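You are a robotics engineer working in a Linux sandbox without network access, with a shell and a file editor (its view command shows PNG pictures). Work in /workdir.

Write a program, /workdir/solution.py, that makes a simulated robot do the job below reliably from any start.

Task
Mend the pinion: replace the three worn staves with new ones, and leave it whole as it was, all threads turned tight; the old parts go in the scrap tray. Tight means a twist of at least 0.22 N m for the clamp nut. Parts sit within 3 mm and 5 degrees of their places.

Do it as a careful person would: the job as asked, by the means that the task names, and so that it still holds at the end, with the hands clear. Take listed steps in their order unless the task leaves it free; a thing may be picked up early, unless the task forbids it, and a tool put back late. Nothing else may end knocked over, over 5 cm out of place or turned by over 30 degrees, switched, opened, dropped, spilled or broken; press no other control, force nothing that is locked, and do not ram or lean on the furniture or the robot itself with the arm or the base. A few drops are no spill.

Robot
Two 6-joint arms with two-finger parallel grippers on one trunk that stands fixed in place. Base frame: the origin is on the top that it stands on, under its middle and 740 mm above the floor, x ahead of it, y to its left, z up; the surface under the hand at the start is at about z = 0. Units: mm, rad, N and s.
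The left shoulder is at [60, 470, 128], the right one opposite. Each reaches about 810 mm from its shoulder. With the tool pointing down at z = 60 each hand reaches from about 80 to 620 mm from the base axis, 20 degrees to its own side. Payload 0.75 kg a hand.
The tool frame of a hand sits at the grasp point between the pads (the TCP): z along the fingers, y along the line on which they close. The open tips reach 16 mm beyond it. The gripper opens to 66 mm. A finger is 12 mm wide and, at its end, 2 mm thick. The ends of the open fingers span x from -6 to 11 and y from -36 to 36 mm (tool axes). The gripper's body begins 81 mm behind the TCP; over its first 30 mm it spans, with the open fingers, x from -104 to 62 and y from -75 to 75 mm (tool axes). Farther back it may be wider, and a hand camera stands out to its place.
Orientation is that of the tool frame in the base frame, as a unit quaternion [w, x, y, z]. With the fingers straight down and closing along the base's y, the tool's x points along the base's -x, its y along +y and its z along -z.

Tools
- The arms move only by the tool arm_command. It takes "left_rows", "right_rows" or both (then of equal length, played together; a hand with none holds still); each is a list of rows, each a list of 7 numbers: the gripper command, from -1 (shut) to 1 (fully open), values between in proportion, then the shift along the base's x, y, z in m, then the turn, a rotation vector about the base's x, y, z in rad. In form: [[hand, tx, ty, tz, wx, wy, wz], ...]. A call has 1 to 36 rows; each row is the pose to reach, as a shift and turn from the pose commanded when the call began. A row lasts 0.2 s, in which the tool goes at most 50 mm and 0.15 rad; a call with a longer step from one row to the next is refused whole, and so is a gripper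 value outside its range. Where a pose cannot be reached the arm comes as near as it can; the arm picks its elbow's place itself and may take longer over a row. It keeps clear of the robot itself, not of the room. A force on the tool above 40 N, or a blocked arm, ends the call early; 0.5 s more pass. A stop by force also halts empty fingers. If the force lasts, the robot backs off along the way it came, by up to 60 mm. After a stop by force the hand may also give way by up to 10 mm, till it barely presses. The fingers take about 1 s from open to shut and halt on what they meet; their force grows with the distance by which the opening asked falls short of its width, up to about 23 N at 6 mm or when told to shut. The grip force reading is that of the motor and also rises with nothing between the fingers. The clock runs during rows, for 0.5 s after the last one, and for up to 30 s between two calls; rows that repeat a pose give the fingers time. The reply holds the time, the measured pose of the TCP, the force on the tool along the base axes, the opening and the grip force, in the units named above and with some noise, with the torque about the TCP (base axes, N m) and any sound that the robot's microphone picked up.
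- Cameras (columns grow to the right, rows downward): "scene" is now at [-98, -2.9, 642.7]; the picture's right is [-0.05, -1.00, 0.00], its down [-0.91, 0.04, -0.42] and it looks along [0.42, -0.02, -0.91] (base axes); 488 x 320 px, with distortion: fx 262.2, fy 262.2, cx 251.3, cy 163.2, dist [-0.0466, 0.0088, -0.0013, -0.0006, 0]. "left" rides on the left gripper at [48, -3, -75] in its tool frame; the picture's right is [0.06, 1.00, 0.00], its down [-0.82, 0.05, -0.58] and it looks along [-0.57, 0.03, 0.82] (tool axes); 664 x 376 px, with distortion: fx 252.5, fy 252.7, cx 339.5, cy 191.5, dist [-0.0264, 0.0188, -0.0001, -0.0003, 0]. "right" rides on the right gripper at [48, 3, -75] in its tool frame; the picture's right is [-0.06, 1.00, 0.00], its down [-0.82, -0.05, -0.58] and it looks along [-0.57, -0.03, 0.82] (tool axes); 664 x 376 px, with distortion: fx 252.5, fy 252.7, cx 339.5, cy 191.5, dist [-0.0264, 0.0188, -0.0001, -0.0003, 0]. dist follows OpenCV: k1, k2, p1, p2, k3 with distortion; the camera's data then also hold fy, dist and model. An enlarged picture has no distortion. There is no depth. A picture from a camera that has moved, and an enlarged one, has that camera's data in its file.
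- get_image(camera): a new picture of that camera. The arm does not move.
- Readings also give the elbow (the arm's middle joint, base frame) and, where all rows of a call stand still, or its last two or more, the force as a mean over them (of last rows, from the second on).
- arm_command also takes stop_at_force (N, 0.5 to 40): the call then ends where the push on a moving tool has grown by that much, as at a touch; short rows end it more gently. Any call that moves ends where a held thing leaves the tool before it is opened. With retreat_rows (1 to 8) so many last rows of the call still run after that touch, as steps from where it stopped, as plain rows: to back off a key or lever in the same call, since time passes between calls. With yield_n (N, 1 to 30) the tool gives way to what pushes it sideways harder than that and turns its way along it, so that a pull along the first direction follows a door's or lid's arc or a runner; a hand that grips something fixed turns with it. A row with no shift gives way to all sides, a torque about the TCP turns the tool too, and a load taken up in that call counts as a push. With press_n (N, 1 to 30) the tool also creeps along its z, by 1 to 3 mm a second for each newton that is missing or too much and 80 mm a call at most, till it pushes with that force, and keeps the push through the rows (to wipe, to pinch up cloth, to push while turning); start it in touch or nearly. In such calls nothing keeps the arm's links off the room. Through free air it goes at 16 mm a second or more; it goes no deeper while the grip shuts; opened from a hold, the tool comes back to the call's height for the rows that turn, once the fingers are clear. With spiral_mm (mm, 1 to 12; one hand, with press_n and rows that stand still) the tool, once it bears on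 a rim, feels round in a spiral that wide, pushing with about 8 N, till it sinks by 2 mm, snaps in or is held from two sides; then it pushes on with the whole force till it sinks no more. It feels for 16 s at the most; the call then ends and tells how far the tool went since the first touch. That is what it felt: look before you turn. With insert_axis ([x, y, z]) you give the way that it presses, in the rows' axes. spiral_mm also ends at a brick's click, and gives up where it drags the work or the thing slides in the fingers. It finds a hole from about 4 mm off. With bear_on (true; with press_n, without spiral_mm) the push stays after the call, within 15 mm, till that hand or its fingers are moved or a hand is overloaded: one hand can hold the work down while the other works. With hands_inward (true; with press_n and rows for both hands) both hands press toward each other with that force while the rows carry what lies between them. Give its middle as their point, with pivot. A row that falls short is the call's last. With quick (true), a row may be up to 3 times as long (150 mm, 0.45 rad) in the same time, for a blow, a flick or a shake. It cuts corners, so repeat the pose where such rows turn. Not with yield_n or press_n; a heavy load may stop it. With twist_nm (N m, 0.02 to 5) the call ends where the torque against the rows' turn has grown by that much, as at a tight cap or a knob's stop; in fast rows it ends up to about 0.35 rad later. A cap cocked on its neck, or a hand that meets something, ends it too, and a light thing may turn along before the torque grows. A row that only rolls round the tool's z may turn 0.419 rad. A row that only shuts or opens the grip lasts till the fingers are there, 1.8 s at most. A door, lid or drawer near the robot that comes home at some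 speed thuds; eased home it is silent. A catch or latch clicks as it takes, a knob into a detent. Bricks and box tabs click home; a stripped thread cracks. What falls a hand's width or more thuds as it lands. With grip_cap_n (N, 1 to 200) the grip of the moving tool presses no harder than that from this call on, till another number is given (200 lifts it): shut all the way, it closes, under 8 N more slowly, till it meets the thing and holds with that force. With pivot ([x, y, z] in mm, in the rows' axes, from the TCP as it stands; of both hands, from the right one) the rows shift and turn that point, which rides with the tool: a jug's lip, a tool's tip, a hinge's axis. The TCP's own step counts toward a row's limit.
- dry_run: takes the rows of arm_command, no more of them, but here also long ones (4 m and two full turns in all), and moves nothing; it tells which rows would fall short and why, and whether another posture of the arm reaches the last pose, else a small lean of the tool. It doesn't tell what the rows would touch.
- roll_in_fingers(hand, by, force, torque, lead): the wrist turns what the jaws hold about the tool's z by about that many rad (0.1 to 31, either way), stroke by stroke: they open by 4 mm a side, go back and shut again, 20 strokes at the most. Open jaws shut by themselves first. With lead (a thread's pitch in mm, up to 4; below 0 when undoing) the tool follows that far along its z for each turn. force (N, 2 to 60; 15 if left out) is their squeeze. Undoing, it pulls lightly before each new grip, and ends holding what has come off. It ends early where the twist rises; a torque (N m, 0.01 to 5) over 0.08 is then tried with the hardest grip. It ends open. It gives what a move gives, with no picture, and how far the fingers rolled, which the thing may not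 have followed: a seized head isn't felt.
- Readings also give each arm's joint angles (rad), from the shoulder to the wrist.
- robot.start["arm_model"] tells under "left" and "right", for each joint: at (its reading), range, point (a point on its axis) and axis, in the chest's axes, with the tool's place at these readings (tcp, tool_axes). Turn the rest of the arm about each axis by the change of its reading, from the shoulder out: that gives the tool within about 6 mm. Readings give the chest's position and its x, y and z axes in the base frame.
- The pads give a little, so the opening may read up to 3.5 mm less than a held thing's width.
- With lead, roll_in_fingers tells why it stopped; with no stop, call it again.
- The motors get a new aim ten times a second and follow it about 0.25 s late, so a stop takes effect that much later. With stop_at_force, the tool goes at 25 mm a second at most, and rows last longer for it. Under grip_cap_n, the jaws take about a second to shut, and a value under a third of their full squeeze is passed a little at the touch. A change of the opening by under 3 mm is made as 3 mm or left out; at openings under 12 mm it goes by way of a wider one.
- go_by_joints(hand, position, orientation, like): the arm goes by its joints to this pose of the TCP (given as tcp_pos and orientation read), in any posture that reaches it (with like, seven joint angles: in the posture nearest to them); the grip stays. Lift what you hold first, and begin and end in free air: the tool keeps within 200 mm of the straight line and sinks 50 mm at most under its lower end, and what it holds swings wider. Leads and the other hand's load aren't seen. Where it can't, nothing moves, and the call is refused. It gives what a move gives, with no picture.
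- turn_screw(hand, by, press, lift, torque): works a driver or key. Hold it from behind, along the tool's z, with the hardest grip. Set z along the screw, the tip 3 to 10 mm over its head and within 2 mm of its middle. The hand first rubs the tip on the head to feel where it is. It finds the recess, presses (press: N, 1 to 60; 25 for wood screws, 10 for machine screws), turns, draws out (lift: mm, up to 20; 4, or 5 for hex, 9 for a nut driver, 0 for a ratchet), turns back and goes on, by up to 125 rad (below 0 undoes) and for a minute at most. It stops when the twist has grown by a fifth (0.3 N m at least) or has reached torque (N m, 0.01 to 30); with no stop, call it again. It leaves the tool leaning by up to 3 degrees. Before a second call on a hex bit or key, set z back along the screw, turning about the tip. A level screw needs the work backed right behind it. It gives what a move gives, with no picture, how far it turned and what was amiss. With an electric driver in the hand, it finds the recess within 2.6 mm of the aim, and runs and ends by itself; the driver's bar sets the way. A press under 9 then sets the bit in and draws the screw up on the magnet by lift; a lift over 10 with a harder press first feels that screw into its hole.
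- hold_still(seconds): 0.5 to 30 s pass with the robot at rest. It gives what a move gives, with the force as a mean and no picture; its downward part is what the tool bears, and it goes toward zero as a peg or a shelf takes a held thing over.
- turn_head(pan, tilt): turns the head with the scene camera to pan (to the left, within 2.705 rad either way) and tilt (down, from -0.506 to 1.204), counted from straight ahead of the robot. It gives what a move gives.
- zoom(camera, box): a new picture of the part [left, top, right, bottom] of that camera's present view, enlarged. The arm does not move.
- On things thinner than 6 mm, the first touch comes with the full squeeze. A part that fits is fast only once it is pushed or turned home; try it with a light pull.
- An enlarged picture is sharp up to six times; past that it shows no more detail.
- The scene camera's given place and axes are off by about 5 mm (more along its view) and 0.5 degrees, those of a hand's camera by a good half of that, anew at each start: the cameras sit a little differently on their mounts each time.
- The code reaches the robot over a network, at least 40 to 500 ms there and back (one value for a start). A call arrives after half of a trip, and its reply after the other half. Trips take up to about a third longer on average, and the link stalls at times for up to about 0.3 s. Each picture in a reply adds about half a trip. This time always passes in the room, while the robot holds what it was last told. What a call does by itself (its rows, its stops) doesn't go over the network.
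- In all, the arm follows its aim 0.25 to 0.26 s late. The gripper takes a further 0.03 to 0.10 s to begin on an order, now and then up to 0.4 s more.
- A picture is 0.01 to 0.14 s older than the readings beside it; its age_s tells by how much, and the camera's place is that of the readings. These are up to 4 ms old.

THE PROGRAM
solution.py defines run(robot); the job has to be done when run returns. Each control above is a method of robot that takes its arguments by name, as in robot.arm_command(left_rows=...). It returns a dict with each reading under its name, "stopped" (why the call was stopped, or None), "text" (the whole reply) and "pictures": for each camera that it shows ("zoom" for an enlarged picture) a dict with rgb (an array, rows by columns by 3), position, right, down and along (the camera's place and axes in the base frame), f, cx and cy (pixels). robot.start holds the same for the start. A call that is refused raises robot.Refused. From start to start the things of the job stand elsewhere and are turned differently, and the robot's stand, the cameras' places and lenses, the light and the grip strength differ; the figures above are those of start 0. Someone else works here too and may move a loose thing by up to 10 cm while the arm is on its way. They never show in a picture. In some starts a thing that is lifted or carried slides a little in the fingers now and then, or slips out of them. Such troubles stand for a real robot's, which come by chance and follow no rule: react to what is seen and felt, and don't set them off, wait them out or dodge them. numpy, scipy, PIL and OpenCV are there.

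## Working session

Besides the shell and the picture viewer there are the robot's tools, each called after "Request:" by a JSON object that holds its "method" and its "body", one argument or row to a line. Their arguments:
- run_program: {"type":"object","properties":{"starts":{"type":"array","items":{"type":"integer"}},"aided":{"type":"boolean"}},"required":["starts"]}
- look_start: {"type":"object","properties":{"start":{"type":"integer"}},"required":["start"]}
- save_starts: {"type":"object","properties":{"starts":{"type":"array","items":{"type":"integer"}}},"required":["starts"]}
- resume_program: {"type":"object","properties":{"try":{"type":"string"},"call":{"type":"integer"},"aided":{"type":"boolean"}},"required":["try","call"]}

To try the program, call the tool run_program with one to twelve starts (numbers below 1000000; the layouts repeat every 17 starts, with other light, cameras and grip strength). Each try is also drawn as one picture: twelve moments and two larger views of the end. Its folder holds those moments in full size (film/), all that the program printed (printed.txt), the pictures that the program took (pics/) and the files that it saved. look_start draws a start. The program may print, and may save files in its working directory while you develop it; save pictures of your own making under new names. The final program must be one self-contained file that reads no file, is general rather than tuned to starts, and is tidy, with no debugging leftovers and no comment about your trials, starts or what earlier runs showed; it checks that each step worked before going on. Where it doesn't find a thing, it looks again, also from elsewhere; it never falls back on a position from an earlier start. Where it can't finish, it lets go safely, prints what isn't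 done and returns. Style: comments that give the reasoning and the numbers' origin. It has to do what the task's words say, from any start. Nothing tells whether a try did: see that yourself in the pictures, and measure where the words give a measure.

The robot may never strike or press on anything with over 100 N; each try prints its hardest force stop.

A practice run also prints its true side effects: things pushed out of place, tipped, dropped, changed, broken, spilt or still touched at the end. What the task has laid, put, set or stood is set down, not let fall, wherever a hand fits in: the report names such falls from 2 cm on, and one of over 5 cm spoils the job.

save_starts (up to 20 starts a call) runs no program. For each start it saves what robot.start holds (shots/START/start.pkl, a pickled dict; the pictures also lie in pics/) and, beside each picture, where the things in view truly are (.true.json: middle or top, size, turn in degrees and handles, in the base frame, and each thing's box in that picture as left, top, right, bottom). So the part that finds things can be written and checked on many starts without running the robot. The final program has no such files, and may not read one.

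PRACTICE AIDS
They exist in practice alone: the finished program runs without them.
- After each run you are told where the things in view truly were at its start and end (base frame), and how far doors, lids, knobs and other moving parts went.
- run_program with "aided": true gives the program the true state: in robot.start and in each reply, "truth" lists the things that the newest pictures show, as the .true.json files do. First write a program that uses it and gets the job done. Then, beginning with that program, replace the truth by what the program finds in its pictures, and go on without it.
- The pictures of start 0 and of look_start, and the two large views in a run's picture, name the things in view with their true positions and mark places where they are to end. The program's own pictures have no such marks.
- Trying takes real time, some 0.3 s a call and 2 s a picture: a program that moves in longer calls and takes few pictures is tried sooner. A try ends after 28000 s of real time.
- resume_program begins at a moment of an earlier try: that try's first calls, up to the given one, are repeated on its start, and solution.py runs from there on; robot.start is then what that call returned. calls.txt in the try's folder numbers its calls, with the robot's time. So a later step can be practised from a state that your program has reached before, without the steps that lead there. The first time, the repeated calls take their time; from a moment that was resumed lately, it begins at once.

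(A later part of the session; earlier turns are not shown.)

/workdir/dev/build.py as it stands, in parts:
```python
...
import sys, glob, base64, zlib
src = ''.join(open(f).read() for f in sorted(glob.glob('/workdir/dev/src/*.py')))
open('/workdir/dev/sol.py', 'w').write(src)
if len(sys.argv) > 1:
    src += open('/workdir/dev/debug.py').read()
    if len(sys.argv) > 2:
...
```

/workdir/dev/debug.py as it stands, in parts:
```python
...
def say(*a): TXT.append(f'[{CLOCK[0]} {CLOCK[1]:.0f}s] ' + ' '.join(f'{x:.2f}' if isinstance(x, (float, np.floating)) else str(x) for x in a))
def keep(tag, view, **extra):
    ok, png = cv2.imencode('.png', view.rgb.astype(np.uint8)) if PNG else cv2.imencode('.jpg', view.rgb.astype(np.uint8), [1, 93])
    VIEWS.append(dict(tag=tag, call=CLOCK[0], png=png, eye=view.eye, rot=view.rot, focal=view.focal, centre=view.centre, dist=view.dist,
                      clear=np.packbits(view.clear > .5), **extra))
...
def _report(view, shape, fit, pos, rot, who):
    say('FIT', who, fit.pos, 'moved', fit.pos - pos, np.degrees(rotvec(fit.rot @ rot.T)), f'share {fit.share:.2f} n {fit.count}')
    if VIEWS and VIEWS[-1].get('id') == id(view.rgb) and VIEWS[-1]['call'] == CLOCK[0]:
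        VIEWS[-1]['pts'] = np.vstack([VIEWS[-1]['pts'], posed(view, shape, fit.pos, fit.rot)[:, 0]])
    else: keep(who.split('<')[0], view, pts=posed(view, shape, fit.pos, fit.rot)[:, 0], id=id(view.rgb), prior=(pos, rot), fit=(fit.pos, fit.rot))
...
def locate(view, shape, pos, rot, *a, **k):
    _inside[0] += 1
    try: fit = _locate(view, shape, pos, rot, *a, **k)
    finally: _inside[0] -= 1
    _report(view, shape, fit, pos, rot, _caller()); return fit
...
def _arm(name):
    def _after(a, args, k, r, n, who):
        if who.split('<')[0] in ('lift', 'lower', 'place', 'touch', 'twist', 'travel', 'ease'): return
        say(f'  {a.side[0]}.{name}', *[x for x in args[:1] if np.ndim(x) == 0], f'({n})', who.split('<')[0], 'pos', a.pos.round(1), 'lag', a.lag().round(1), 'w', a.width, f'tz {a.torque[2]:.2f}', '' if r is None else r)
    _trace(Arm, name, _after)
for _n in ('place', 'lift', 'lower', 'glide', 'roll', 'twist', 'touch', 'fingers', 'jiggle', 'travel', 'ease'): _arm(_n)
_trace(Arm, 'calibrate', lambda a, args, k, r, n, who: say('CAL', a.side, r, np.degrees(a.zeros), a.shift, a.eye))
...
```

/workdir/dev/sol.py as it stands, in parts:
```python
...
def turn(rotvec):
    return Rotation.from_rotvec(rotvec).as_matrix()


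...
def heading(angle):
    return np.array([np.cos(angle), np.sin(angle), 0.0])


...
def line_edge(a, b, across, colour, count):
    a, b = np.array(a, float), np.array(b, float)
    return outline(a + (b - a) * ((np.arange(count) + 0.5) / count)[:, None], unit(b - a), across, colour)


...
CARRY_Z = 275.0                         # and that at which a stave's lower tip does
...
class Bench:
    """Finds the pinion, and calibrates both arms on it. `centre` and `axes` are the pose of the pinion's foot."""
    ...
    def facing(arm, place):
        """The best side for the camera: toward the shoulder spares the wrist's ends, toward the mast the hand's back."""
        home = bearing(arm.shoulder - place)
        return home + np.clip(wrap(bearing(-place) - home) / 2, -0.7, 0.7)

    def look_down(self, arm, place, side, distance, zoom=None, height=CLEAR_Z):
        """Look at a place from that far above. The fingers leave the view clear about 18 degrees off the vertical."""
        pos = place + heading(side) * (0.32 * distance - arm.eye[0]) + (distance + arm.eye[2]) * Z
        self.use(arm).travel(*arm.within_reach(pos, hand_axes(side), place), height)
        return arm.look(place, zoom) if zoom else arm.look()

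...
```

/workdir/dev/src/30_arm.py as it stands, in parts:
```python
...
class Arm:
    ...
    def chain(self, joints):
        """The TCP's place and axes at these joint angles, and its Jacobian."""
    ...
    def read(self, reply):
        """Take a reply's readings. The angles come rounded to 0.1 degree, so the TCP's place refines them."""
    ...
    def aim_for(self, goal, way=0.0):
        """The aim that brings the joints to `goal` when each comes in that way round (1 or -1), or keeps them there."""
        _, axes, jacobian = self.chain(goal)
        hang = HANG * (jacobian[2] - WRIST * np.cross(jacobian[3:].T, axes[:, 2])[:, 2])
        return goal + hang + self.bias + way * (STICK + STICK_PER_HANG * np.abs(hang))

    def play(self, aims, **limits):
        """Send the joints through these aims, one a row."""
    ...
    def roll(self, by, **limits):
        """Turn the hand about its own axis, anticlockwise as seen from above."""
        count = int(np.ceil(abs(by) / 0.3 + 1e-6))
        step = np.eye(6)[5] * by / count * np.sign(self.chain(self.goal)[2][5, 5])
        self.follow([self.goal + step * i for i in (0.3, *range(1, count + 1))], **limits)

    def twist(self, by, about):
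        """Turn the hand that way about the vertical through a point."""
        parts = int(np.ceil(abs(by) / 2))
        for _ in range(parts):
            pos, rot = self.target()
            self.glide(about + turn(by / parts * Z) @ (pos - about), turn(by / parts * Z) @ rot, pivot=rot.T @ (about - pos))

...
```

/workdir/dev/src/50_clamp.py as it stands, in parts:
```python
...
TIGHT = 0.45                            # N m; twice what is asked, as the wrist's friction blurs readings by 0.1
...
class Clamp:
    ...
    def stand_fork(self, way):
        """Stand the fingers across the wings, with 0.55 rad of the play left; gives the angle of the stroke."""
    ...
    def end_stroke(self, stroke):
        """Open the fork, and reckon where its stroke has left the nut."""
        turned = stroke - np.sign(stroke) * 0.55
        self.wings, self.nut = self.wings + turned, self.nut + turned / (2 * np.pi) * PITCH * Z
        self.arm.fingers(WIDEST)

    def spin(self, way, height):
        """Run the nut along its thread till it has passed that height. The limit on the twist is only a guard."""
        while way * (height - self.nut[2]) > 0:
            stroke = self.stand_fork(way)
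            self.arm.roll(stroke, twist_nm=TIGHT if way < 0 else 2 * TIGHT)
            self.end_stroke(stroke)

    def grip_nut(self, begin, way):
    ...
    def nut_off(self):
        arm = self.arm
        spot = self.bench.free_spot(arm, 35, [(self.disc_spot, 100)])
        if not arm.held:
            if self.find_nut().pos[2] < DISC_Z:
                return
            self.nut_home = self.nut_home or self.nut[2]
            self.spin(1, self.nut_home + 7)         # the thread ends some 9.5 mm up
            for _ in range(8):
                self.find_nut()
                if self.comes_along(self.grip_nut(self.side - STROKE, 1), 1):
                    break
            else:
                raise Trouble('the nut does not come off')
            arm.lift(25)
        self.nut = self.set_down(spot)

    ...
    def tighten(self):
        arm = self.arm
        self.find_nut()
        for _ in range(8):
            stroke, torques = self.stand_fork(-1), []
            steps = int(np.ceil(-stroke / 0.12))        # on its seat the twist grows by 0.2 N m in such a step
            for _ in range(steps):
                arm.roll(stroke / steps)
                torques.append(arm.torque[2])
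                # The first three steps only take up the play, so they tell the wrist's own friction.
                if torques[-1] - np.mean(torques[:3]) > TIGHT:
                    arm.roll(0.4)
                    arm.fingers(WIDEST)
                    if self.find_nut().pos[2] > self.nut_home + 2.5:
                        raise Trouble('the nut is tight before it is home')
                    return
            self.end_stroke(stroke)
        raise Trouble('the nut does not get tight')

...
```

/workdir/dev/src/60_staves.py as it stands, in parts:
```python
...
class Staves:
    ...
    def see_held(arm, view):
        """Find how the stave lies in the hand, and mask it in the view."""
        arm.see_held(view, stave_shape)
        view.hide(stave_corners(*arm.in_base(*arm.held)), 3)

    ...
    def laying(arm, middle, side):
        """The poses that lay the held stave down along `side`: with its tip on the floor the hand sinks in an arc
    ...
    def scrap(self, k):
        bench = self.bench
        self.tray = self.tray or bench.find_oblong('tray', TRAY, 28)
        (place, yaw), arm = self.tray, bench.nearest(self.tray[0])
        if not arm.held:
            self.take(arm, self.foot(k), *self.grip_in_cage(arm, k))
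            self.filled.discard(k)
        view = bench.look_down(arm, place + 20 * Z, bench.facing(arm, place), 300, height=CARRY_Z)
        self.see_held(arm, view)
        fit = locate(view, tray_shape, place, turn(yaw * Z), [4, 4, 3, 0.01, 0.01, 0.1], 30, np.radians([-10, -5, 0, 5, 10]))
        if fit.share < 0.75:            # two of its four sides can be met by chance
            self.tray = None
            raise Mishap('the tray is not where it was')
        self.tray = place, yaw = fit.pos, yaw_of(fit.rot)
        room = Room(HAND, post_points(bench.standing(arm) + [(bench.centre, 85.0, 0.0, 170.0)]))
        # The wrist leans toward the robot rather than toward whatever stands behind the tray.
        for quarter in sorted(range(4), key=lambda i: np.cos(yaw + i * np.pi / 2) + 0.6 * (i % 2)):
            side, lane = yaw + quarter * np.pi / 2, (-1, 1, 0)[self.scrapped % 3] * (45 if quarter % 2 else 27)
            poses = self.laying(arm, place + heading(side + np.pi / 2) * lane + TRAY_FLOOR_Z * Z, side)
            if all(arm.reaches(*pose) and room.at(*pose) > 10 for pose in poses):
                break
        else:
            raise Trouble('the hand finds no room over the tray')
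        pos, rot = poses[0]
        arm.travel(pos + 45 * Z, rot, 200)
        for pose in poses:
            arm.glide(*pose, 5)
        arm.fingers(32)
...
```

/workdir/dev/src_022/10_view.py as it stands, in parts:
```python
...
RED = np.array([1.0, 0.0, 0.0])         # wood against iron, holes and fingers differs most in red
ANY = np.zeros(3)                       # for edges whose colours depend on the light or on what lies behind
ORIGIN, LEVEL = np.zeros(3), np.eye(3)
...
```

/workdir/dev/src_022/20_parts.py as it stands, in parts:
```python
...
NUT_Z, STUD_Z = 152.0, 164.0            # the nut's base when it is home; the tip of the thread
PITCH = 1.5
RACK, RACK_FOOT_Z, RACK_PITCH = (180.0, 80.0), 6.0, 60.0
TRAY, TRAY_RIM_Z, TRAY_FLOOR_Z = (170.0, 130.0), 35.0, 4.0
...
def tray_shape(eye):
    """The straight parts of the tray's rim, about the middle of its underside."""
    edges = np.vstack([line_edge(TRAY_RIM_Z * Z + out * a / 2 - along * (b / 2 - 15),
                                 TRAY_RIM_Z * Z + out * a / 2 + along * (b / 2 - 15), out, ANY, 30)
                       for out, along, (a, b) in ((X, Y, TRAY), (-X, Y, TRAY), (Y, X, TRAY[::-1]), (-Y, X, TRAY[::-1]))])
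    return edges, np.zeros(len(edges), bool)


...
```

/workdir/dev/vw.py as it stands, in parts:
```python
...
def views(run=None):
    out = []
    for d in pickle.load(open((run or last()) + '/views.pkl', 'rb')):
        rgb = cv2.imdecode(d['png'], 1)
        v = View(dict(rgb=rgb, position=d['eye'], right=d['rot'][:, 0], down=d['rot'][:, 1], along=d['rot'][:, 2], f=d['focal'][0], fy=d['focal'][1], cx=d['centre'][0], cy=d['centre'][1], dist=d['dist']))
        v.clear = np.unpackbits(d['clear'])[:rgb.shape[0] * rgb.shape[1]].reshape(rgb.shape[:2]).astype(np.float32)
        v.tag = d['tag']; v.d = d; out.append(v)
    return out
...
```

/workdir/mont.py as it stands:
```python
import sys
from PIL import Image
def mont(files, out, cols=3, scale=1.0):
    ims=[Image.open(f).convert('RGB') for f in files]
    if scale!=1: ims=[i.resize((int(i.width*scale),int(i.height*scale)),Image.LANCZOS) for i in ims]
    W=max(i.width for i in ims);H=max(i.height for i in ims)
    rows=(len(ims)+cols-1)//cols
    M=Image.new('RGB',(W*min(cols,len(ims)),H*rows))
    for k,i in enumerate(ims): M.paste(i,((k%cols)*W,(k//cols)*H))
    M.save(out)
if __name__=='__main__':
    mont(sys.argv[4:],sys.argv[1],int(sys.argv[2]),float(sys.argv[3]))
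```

View /workdir/pics/m.png

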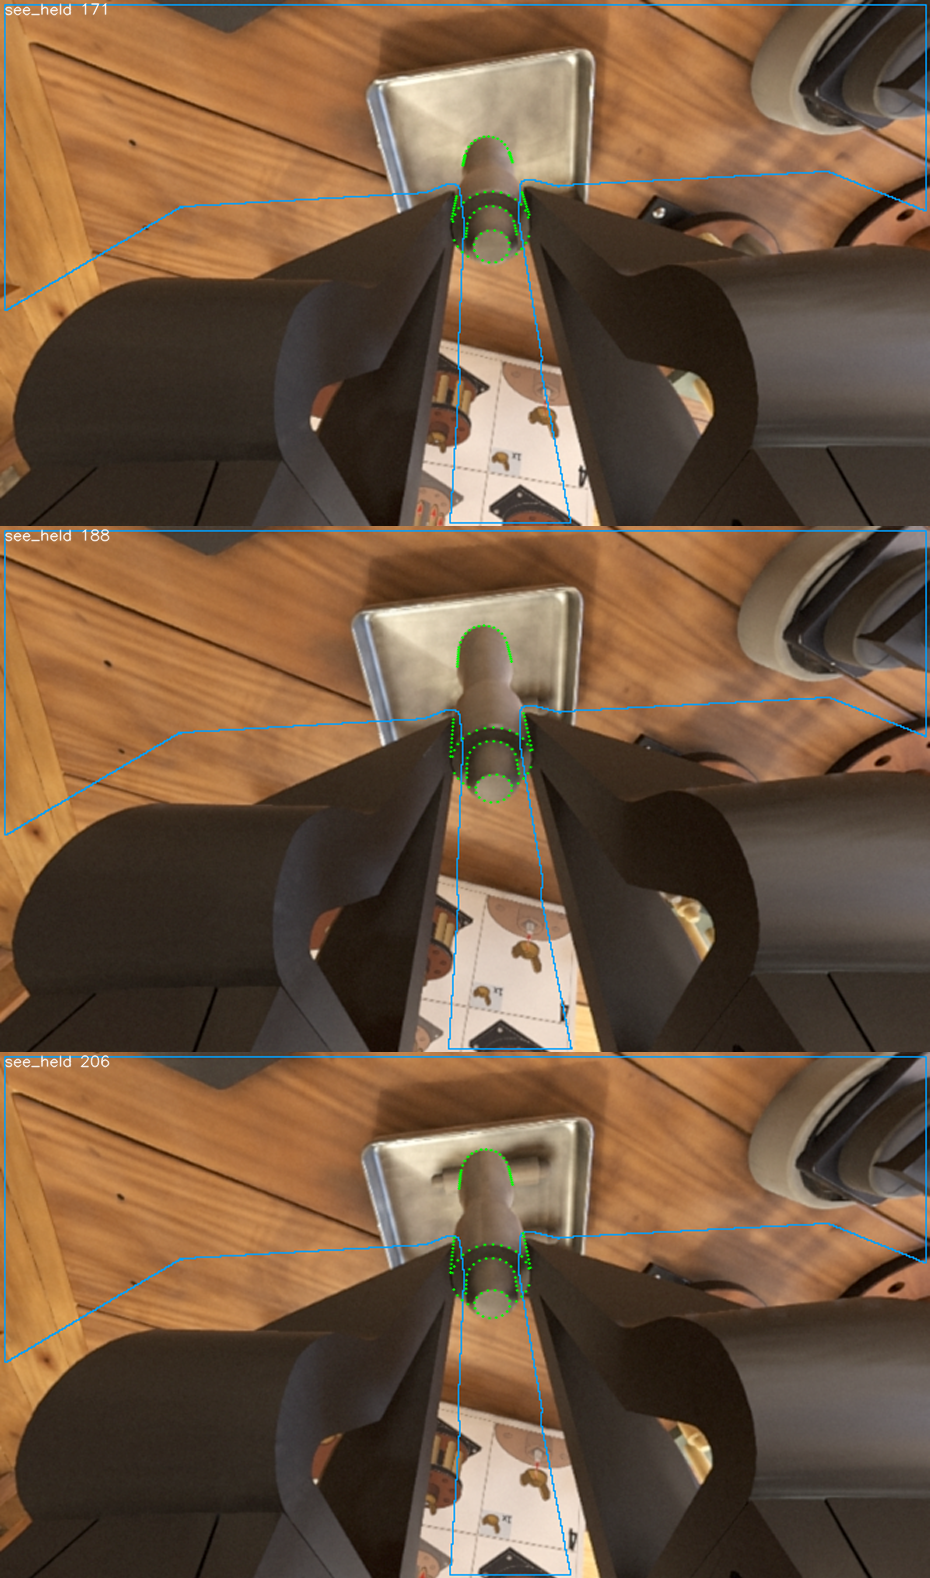

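```bash
cd /workdir; python3 - <<'E'
import json,glob
for n in range(17):
    f=sorted(glob.glob(f'shots/{n}/pics/*scene*.true.json'))[0]
    t=json.load(open(f))
    t=t if isinstance(t,list) else t.get('things',t)
    if n==0: print(json.dumps(t)[:1500])
    print(n,[(x['name'][:8],[round(v) for v in (x.get('middle') or x.get('top'))[:2]],x.get('turn')) for x in t if any(k in x['name'] for k in('tray','rack','leaf'))])
E
grep -h "scrap<attempt\|OBLONG tray" runs/022_start*/say.txt runs/026_start1/say.txt | cut -c1-150
```

```text
[{"name": "pale stave", "centre": [298.0, 333.0, 54.0], "size": [20.0, 20.0, 96.0], "yaw": -94.0, "tilt": 0, "foot_top_z": [6.0, 102.0], "box": [106, 117, 126, 139]}, {"name": "pale stave", "centre": [230.0, 75.0, 76.0], "size": [20.0, 20.0, 96.0], "yaw": -90.0, "tilt": 0, "foot_top_z": [28.0, 124.0]}, {"name": "pale stave", "centre": [294.0, 273.0, 54.0], "size": [20.0, 20.0, 96.0], "yaw": -94.0, "tilt": 0, "foot_top_z": [6.0, 102.0], "box": [129, 116, 148, 139]}, {"name": "pale stave", "centre": [160.0, 75.0, 76.0], "size": [20.0, 20.0, 96.0], "yaw": -90.0, "tilt": 0, "foot_top_z": [28.0, 124.0], "box": [206, 157, 217, 178]}, {"name": "pale stave", "centre": [290.0, 213.0, 54.0], "size": [20.0, 20.0, 96.0], "yaw": -94.0, "tilt": 0, "foot_top_z": [6.0, 102.0], "box": [153, 117, 169, 139]}, {"name": "pale stave", "centre": [160.0, 5.0, 76.0], "size": [20.0, 20.0, 96.0], "yaw": -90.0, "tilt": 0, "foot_top_z": [28.0, 124.0], "box": [237, 155, 246, 176]}, {"name": "top disc", "centre": [195.0, 40.0, 133.0], "size": [139.0, 139.0, 38.0], "yaw": -90.0, "tilt": 0, "foot_top_z": [114.0, 152.0], "box": [192, 117, 255, 175]}, {"name": "clamp nut", "centre": [195.0, 40.0, 165.0], "size": [54.0, 33.0, 25.0], "yaw": -90.0, "tilt": 0, "foot_top_z": [152.0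, 177.0], "box": [209, 130, 235, 145]}, {"name": "worn stave", "centre": [145.0, 40.0, 76.0], "size": [20.0, 20.0, 96.0], "yaw": -90.0, "tilt": 0, "foot_top_z": [28.0, 124.0], "box": [222, 162, 231, 182]}, {"name": "scrap", "top": [234.0,
[155 379s] OBLONG tray [ 236. -183.    0.] 65.00
[168 413s] FIT scrap<attempt [ 233.04 -184.22   -0.67] moved [-2.96 -1.22 -0.67] [-0.19 -0.11 -2.22] share 0.98 n 79
[190 469s] FIT scrap<attempt [ 233.23 -184.03   -0.78] moved [ 0.19  0.19 -0.11] [-0.23 -0.13 -0.16] share 0.99 n 78
[213 528s] FIT scrap<attempt [ 234.01 -182.49   -0.29] moved [0.77 1.54 0.49] [-0.17 -0.12  0.25] share 0.97 n 77
[222 559s] OBLONG tray [ 215. -264.    0.] 75.00
[236 596s] FIT scrap<attempt [ 216.8  -264.09   -7.28] moved [ 1.8  -0.09 -7.28] [-0.31 -0.02 -0.9 ] share 0.92 n 77
[260 654s] FIT scrap<attempt [ 217.26 -263.74   -7.61] moved [ 0.46  0.35 -0.32] [ 0.25  0.21 -0.16] share 0.95 n 80
[283 715s] FIT scrap<attempt [ 220.16 -263.58   -7.75] moved [ 2.9   0.16 -0.14] [0.41 0.3  0.51] share 0.99 n 82
[159 401s] OBLONG tray [ 155. -186.    0.] 55.00
[175 447s] FIT scrap<attempt [ 152.47 -181.59   -1.71] moved [-2.53  4.41 -1.71] [ 0.14 -0.05 -1.81] share 0.97 n 77
[199 508s] FIT scrap<attempt [ 152.96 -180.32   -1.18] moved [0.49 1.27 0.53] [ 0.16 -0.13  0.08] share 0.99 n 78
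[223 568s] FIT scrap<attempt [ 152.88 -179.92   -1.81] moved [-0.08  0.4  -0.63] [ 0.18 -0.11 -0.13] share 1.00 n 79
[148 378s] OBLONG tray [ 218. -264.    0.] 75.00
[159 409s] FIT scrap<attempt [ 214.68 -264.12   -7.22] moved [-3.32 -0.12 -7.22] [-0.33 -0.02 -0.8 ] share 0.92 n 77
[178 456s] FIT scrap<attempt [ 214.82 -263.92   -7.39] moved [ 0.15  0.2  -0.17] [ 0.01  0.06 -0.02] share 0.90 n 75
[198 509s] FIT scrap<attempt [ 216.59 -263.5    -8.04] moved [ 1.77  0.42 -0.64] [0.26 0.11 0.03] share 0.96 n 79Traceback (most recent call last):
  File "<stdin>", line 7, in <module>
TypeError: 'NoneType' object is not subscriptable
```

```bash
cd /workdir; python3 mont.py pics/m.png 4 0.95 $(for n in 0 1 2 3 4 5 6 7 8 9 10 11 12 13 14 16; do ls shots/$n/pics/*scene.png | head -1; done)
```

```text
(no output)
```

View /workdir/pics/m.png

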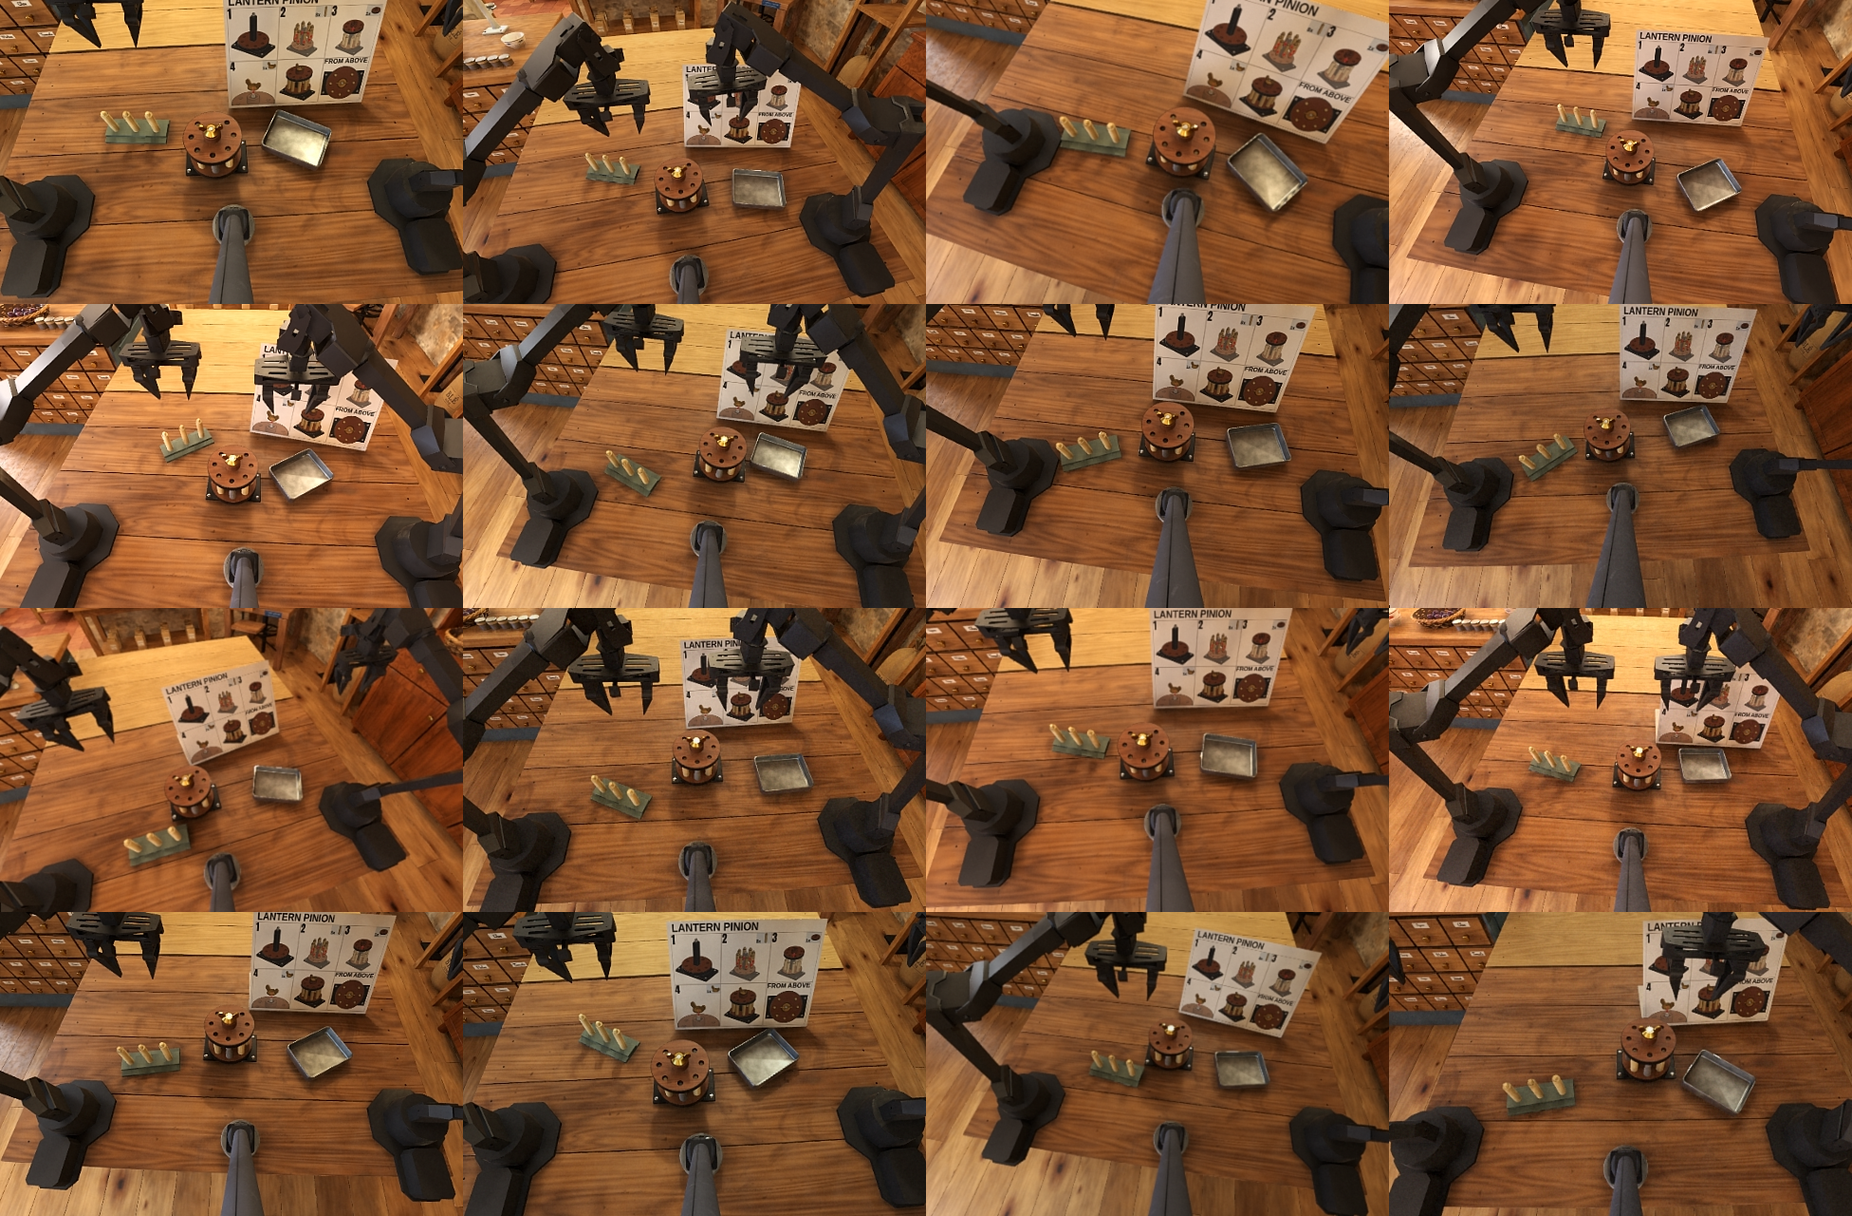

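```bash
cd /workdir; cat > dev/t6.py <<'E'
from vw import *
import json
def shape_for(col, size, rim):
    def shape(eye):
        edges = np.vstack([line_edge(rim * Z + out * a / 2 - along * (b / 2 - 15), rim * Z + out * a / 2 + along * (b / 2 - 15), out, col, 30)
                       for out, along, (a, b) in ((X, Y, size), (-X, Y, size), (Y, X, size[::-1]), (-Y, X, size[::-1]))])
        return edges, np.zeros(len(edges), bool)
    return shape
ims=[]
for run,n,ob in (('026_start3',3,(176,-216,120)),('026_start1',1,(218,-264,75)),('022_start0',0,(236,-183,65)),('022_start2',2,(155,-186,55))):
    t=json.load(open(sorted(glob.glob(f'/workdir/shots/{n}/pics/*scene*.true.json'))[0]))
    print(run,[x for x in t if 'scrap' in x['name']])
    calls=[int(l.split()[0][1:]) for l in open(f'/workdir/runs/{run}/say.txt') if 'FIT scrap<' in l]
    for v in views('/workdir/runs/'+run):
        if v.d['call'] in calls:
            # views were stored in the hand frame: recover from the tray's own entry
            print(v.tag, v.d['call'], v.eye)
E
python3 dev/t6.py
```

```text
Traceback (most recent call last):
  File "/workdir/dev/t6.py", line 12, in <module>
    print(run,[x for x in t if 'scrap' in x['name']])
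                                          ~^^^^^^^^
TypeError: string indices must be integers, not 'str'
```

```bash
cd /workdir; python3 - <<'E'
import re
def sub(f, a, b, n=1):
    p='dev/src/'+f if not f.startswith('dev/') else f; s=open(p).read(); assert s.count(a)>=1, (f,a); open(p,'w').write(s.replace(a,b) if n==0 else s.replace(a,b,n))
sub('10_view.py', "ANY = np.zeros(3) ", "GREY = np.array([-1.0, 0.5, 0.5])       # steel against wood; a shadow, which dims all colours alike, gives none\nANY = np.zeros(3) ")
sub('20_parts.py', "along * (b / 2 - 15), out, ANY, 30)", "along * (b / 2 - 15), out, GREY, 30)")
sub('20_parts.py', "PITCH = 1.5", "PITCH = 1.75")
sub('50_clamp.py', "self.spin(1, self.nut_home + 7)         # the thread ends some 9.5 mm up", "self.spin(1, self.nut_home + 8)         # the thread ends some 10 mm up")
sub('50_clamp.py', '''            stroke, torques = self.stand_fork(-1), []
            steps = int(np.ceil(-stroke / 0.12))        # on its seat the twist grows by 0.2 N m in such a step
            for _ in range(steps):
                arm.roll(stroke / steps)
                torques.append(arm.torque[2])
                # The first three steps only take up the play, so they tell the wrist's own friction.
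                if torques[-1] - np.mean(torques[:3]) > TIGHT:
''','''            stroke = self.stand_fork(-1)
            # The first steps only take up the play, so they tell the wrist's own friction.
            friction, twist, turned = np.mean([arm.creep(-0.06) for _ in range(4)]), 0.0, -0.24
            while turned > stroke:
                step = -0.08 if twist < 0.17 else -0.025        # on its seat the twist grows by up to 9 N m a rad
                twist, turned = arm.creep(step) - friction, turned + step
                if twist > TIGHT:
''')
sub('50_clamp.py', '''                    return
            self.end_stroke(stroke)''','''                    return
            self.end_stroke(turned)''')
sub('30_arm.py', '''    def twist(self, by, about):''','''    def creep(self, by):
        """Roll by one small step and keep up the push; gives the torque about the vertical."""
        way = np.eye(6)[5] * np.sign(by * self.chain(self.goal)[2][5, 5])
        self.goal = self.goal + way * abs(by)
        self.play([self.aim_for(self.goal, way)])
        return self.torque[2]

    def twist(self, by, about):''')
sub('60_staves.py', '''        view = bench.look_down(arm, place + 20 * Z, bench.facing(arm, place), 300, height=CARRY_Z)
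        self.see_held(arm, view)
        fit = locate(view, tray_shape, place, turn(yaw * Z), [4, 4, 3, 0.01, 0.01, 0.1], 30, np.radians([-10, -5, 0, 5, 10]))
''','''        side = bench.facing(arm, place)     # from this far, all four sides of the tray show beyond the fingers
        view = bench.look_down(arm, place + TRAY_RIM_Z * Z - 45 * heading(side), side, 380, height=CARRY_Z)
        self.see_held(arm, view)
        fit = locate(view, tray_shape, place, turn(yaw * Z), [4, 4, 2, 0.01, 0.01, 0.1], 15, np.radians([-5, 0, 5]))
''')
sub('60_staves.py', '''            side, lane = yaw + quarter * np.pi / 2, (-1, 1, 0)[self.scrapped % 3] * (45 if quarter % 2 else 27)
            poses = self.laying(arm, place + heading(side + np.pi / 2) * lane + TRAY_FLOOR_Z * Z, side)
''','''            side, lane = yaw + quarter * np.pi / 2, (-1, 1, 0)[self.scrapped % 3] * (45 if quarter % 2 else 31)
            poses = self.laying(arm, place + heading(yaw + (1 - quarter % 2) * np.pi / 2) * lane + TRAY_FLOOR_Z * Z, side)
''')
sub('dev/debug.py', "if VIEWS and VIEWS[-1].get('id') == id(view.rgb) and VIEWS[-1]['call'] == CLOCK[0]:", "if VIEWS and VIEWS[-1].get('id') == id(view.rgb) and VIEWS[-1]['call'] == CLOCK[0] and np.allclose(VIEWS[-1]['eye'], view.eye):")
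sub('dev/debug.py', "'travel', 'ease'): _arm(_n)", "'travel', 'ease', 'creep'): _arm(_n)")
s=open('dev/debug.py').read()
s+='''
_over = Bench.overviews
def _overviews(self):
    for v in _over(self):
        keep('overview', v); yield v
Bench.overviews = _overviews
'''
open('dev/debug.py','w').write(s)
E
python3 dev/build.py dev/y1.py; nproc; free -g | head -2; df -h /workdir | tail -1
```

```text
2
               total        used        free      shared  buff/cache   available
Mem:               3           0           3           0           0           3
/dev/vda        252G  3.2G   78G   4% /
```

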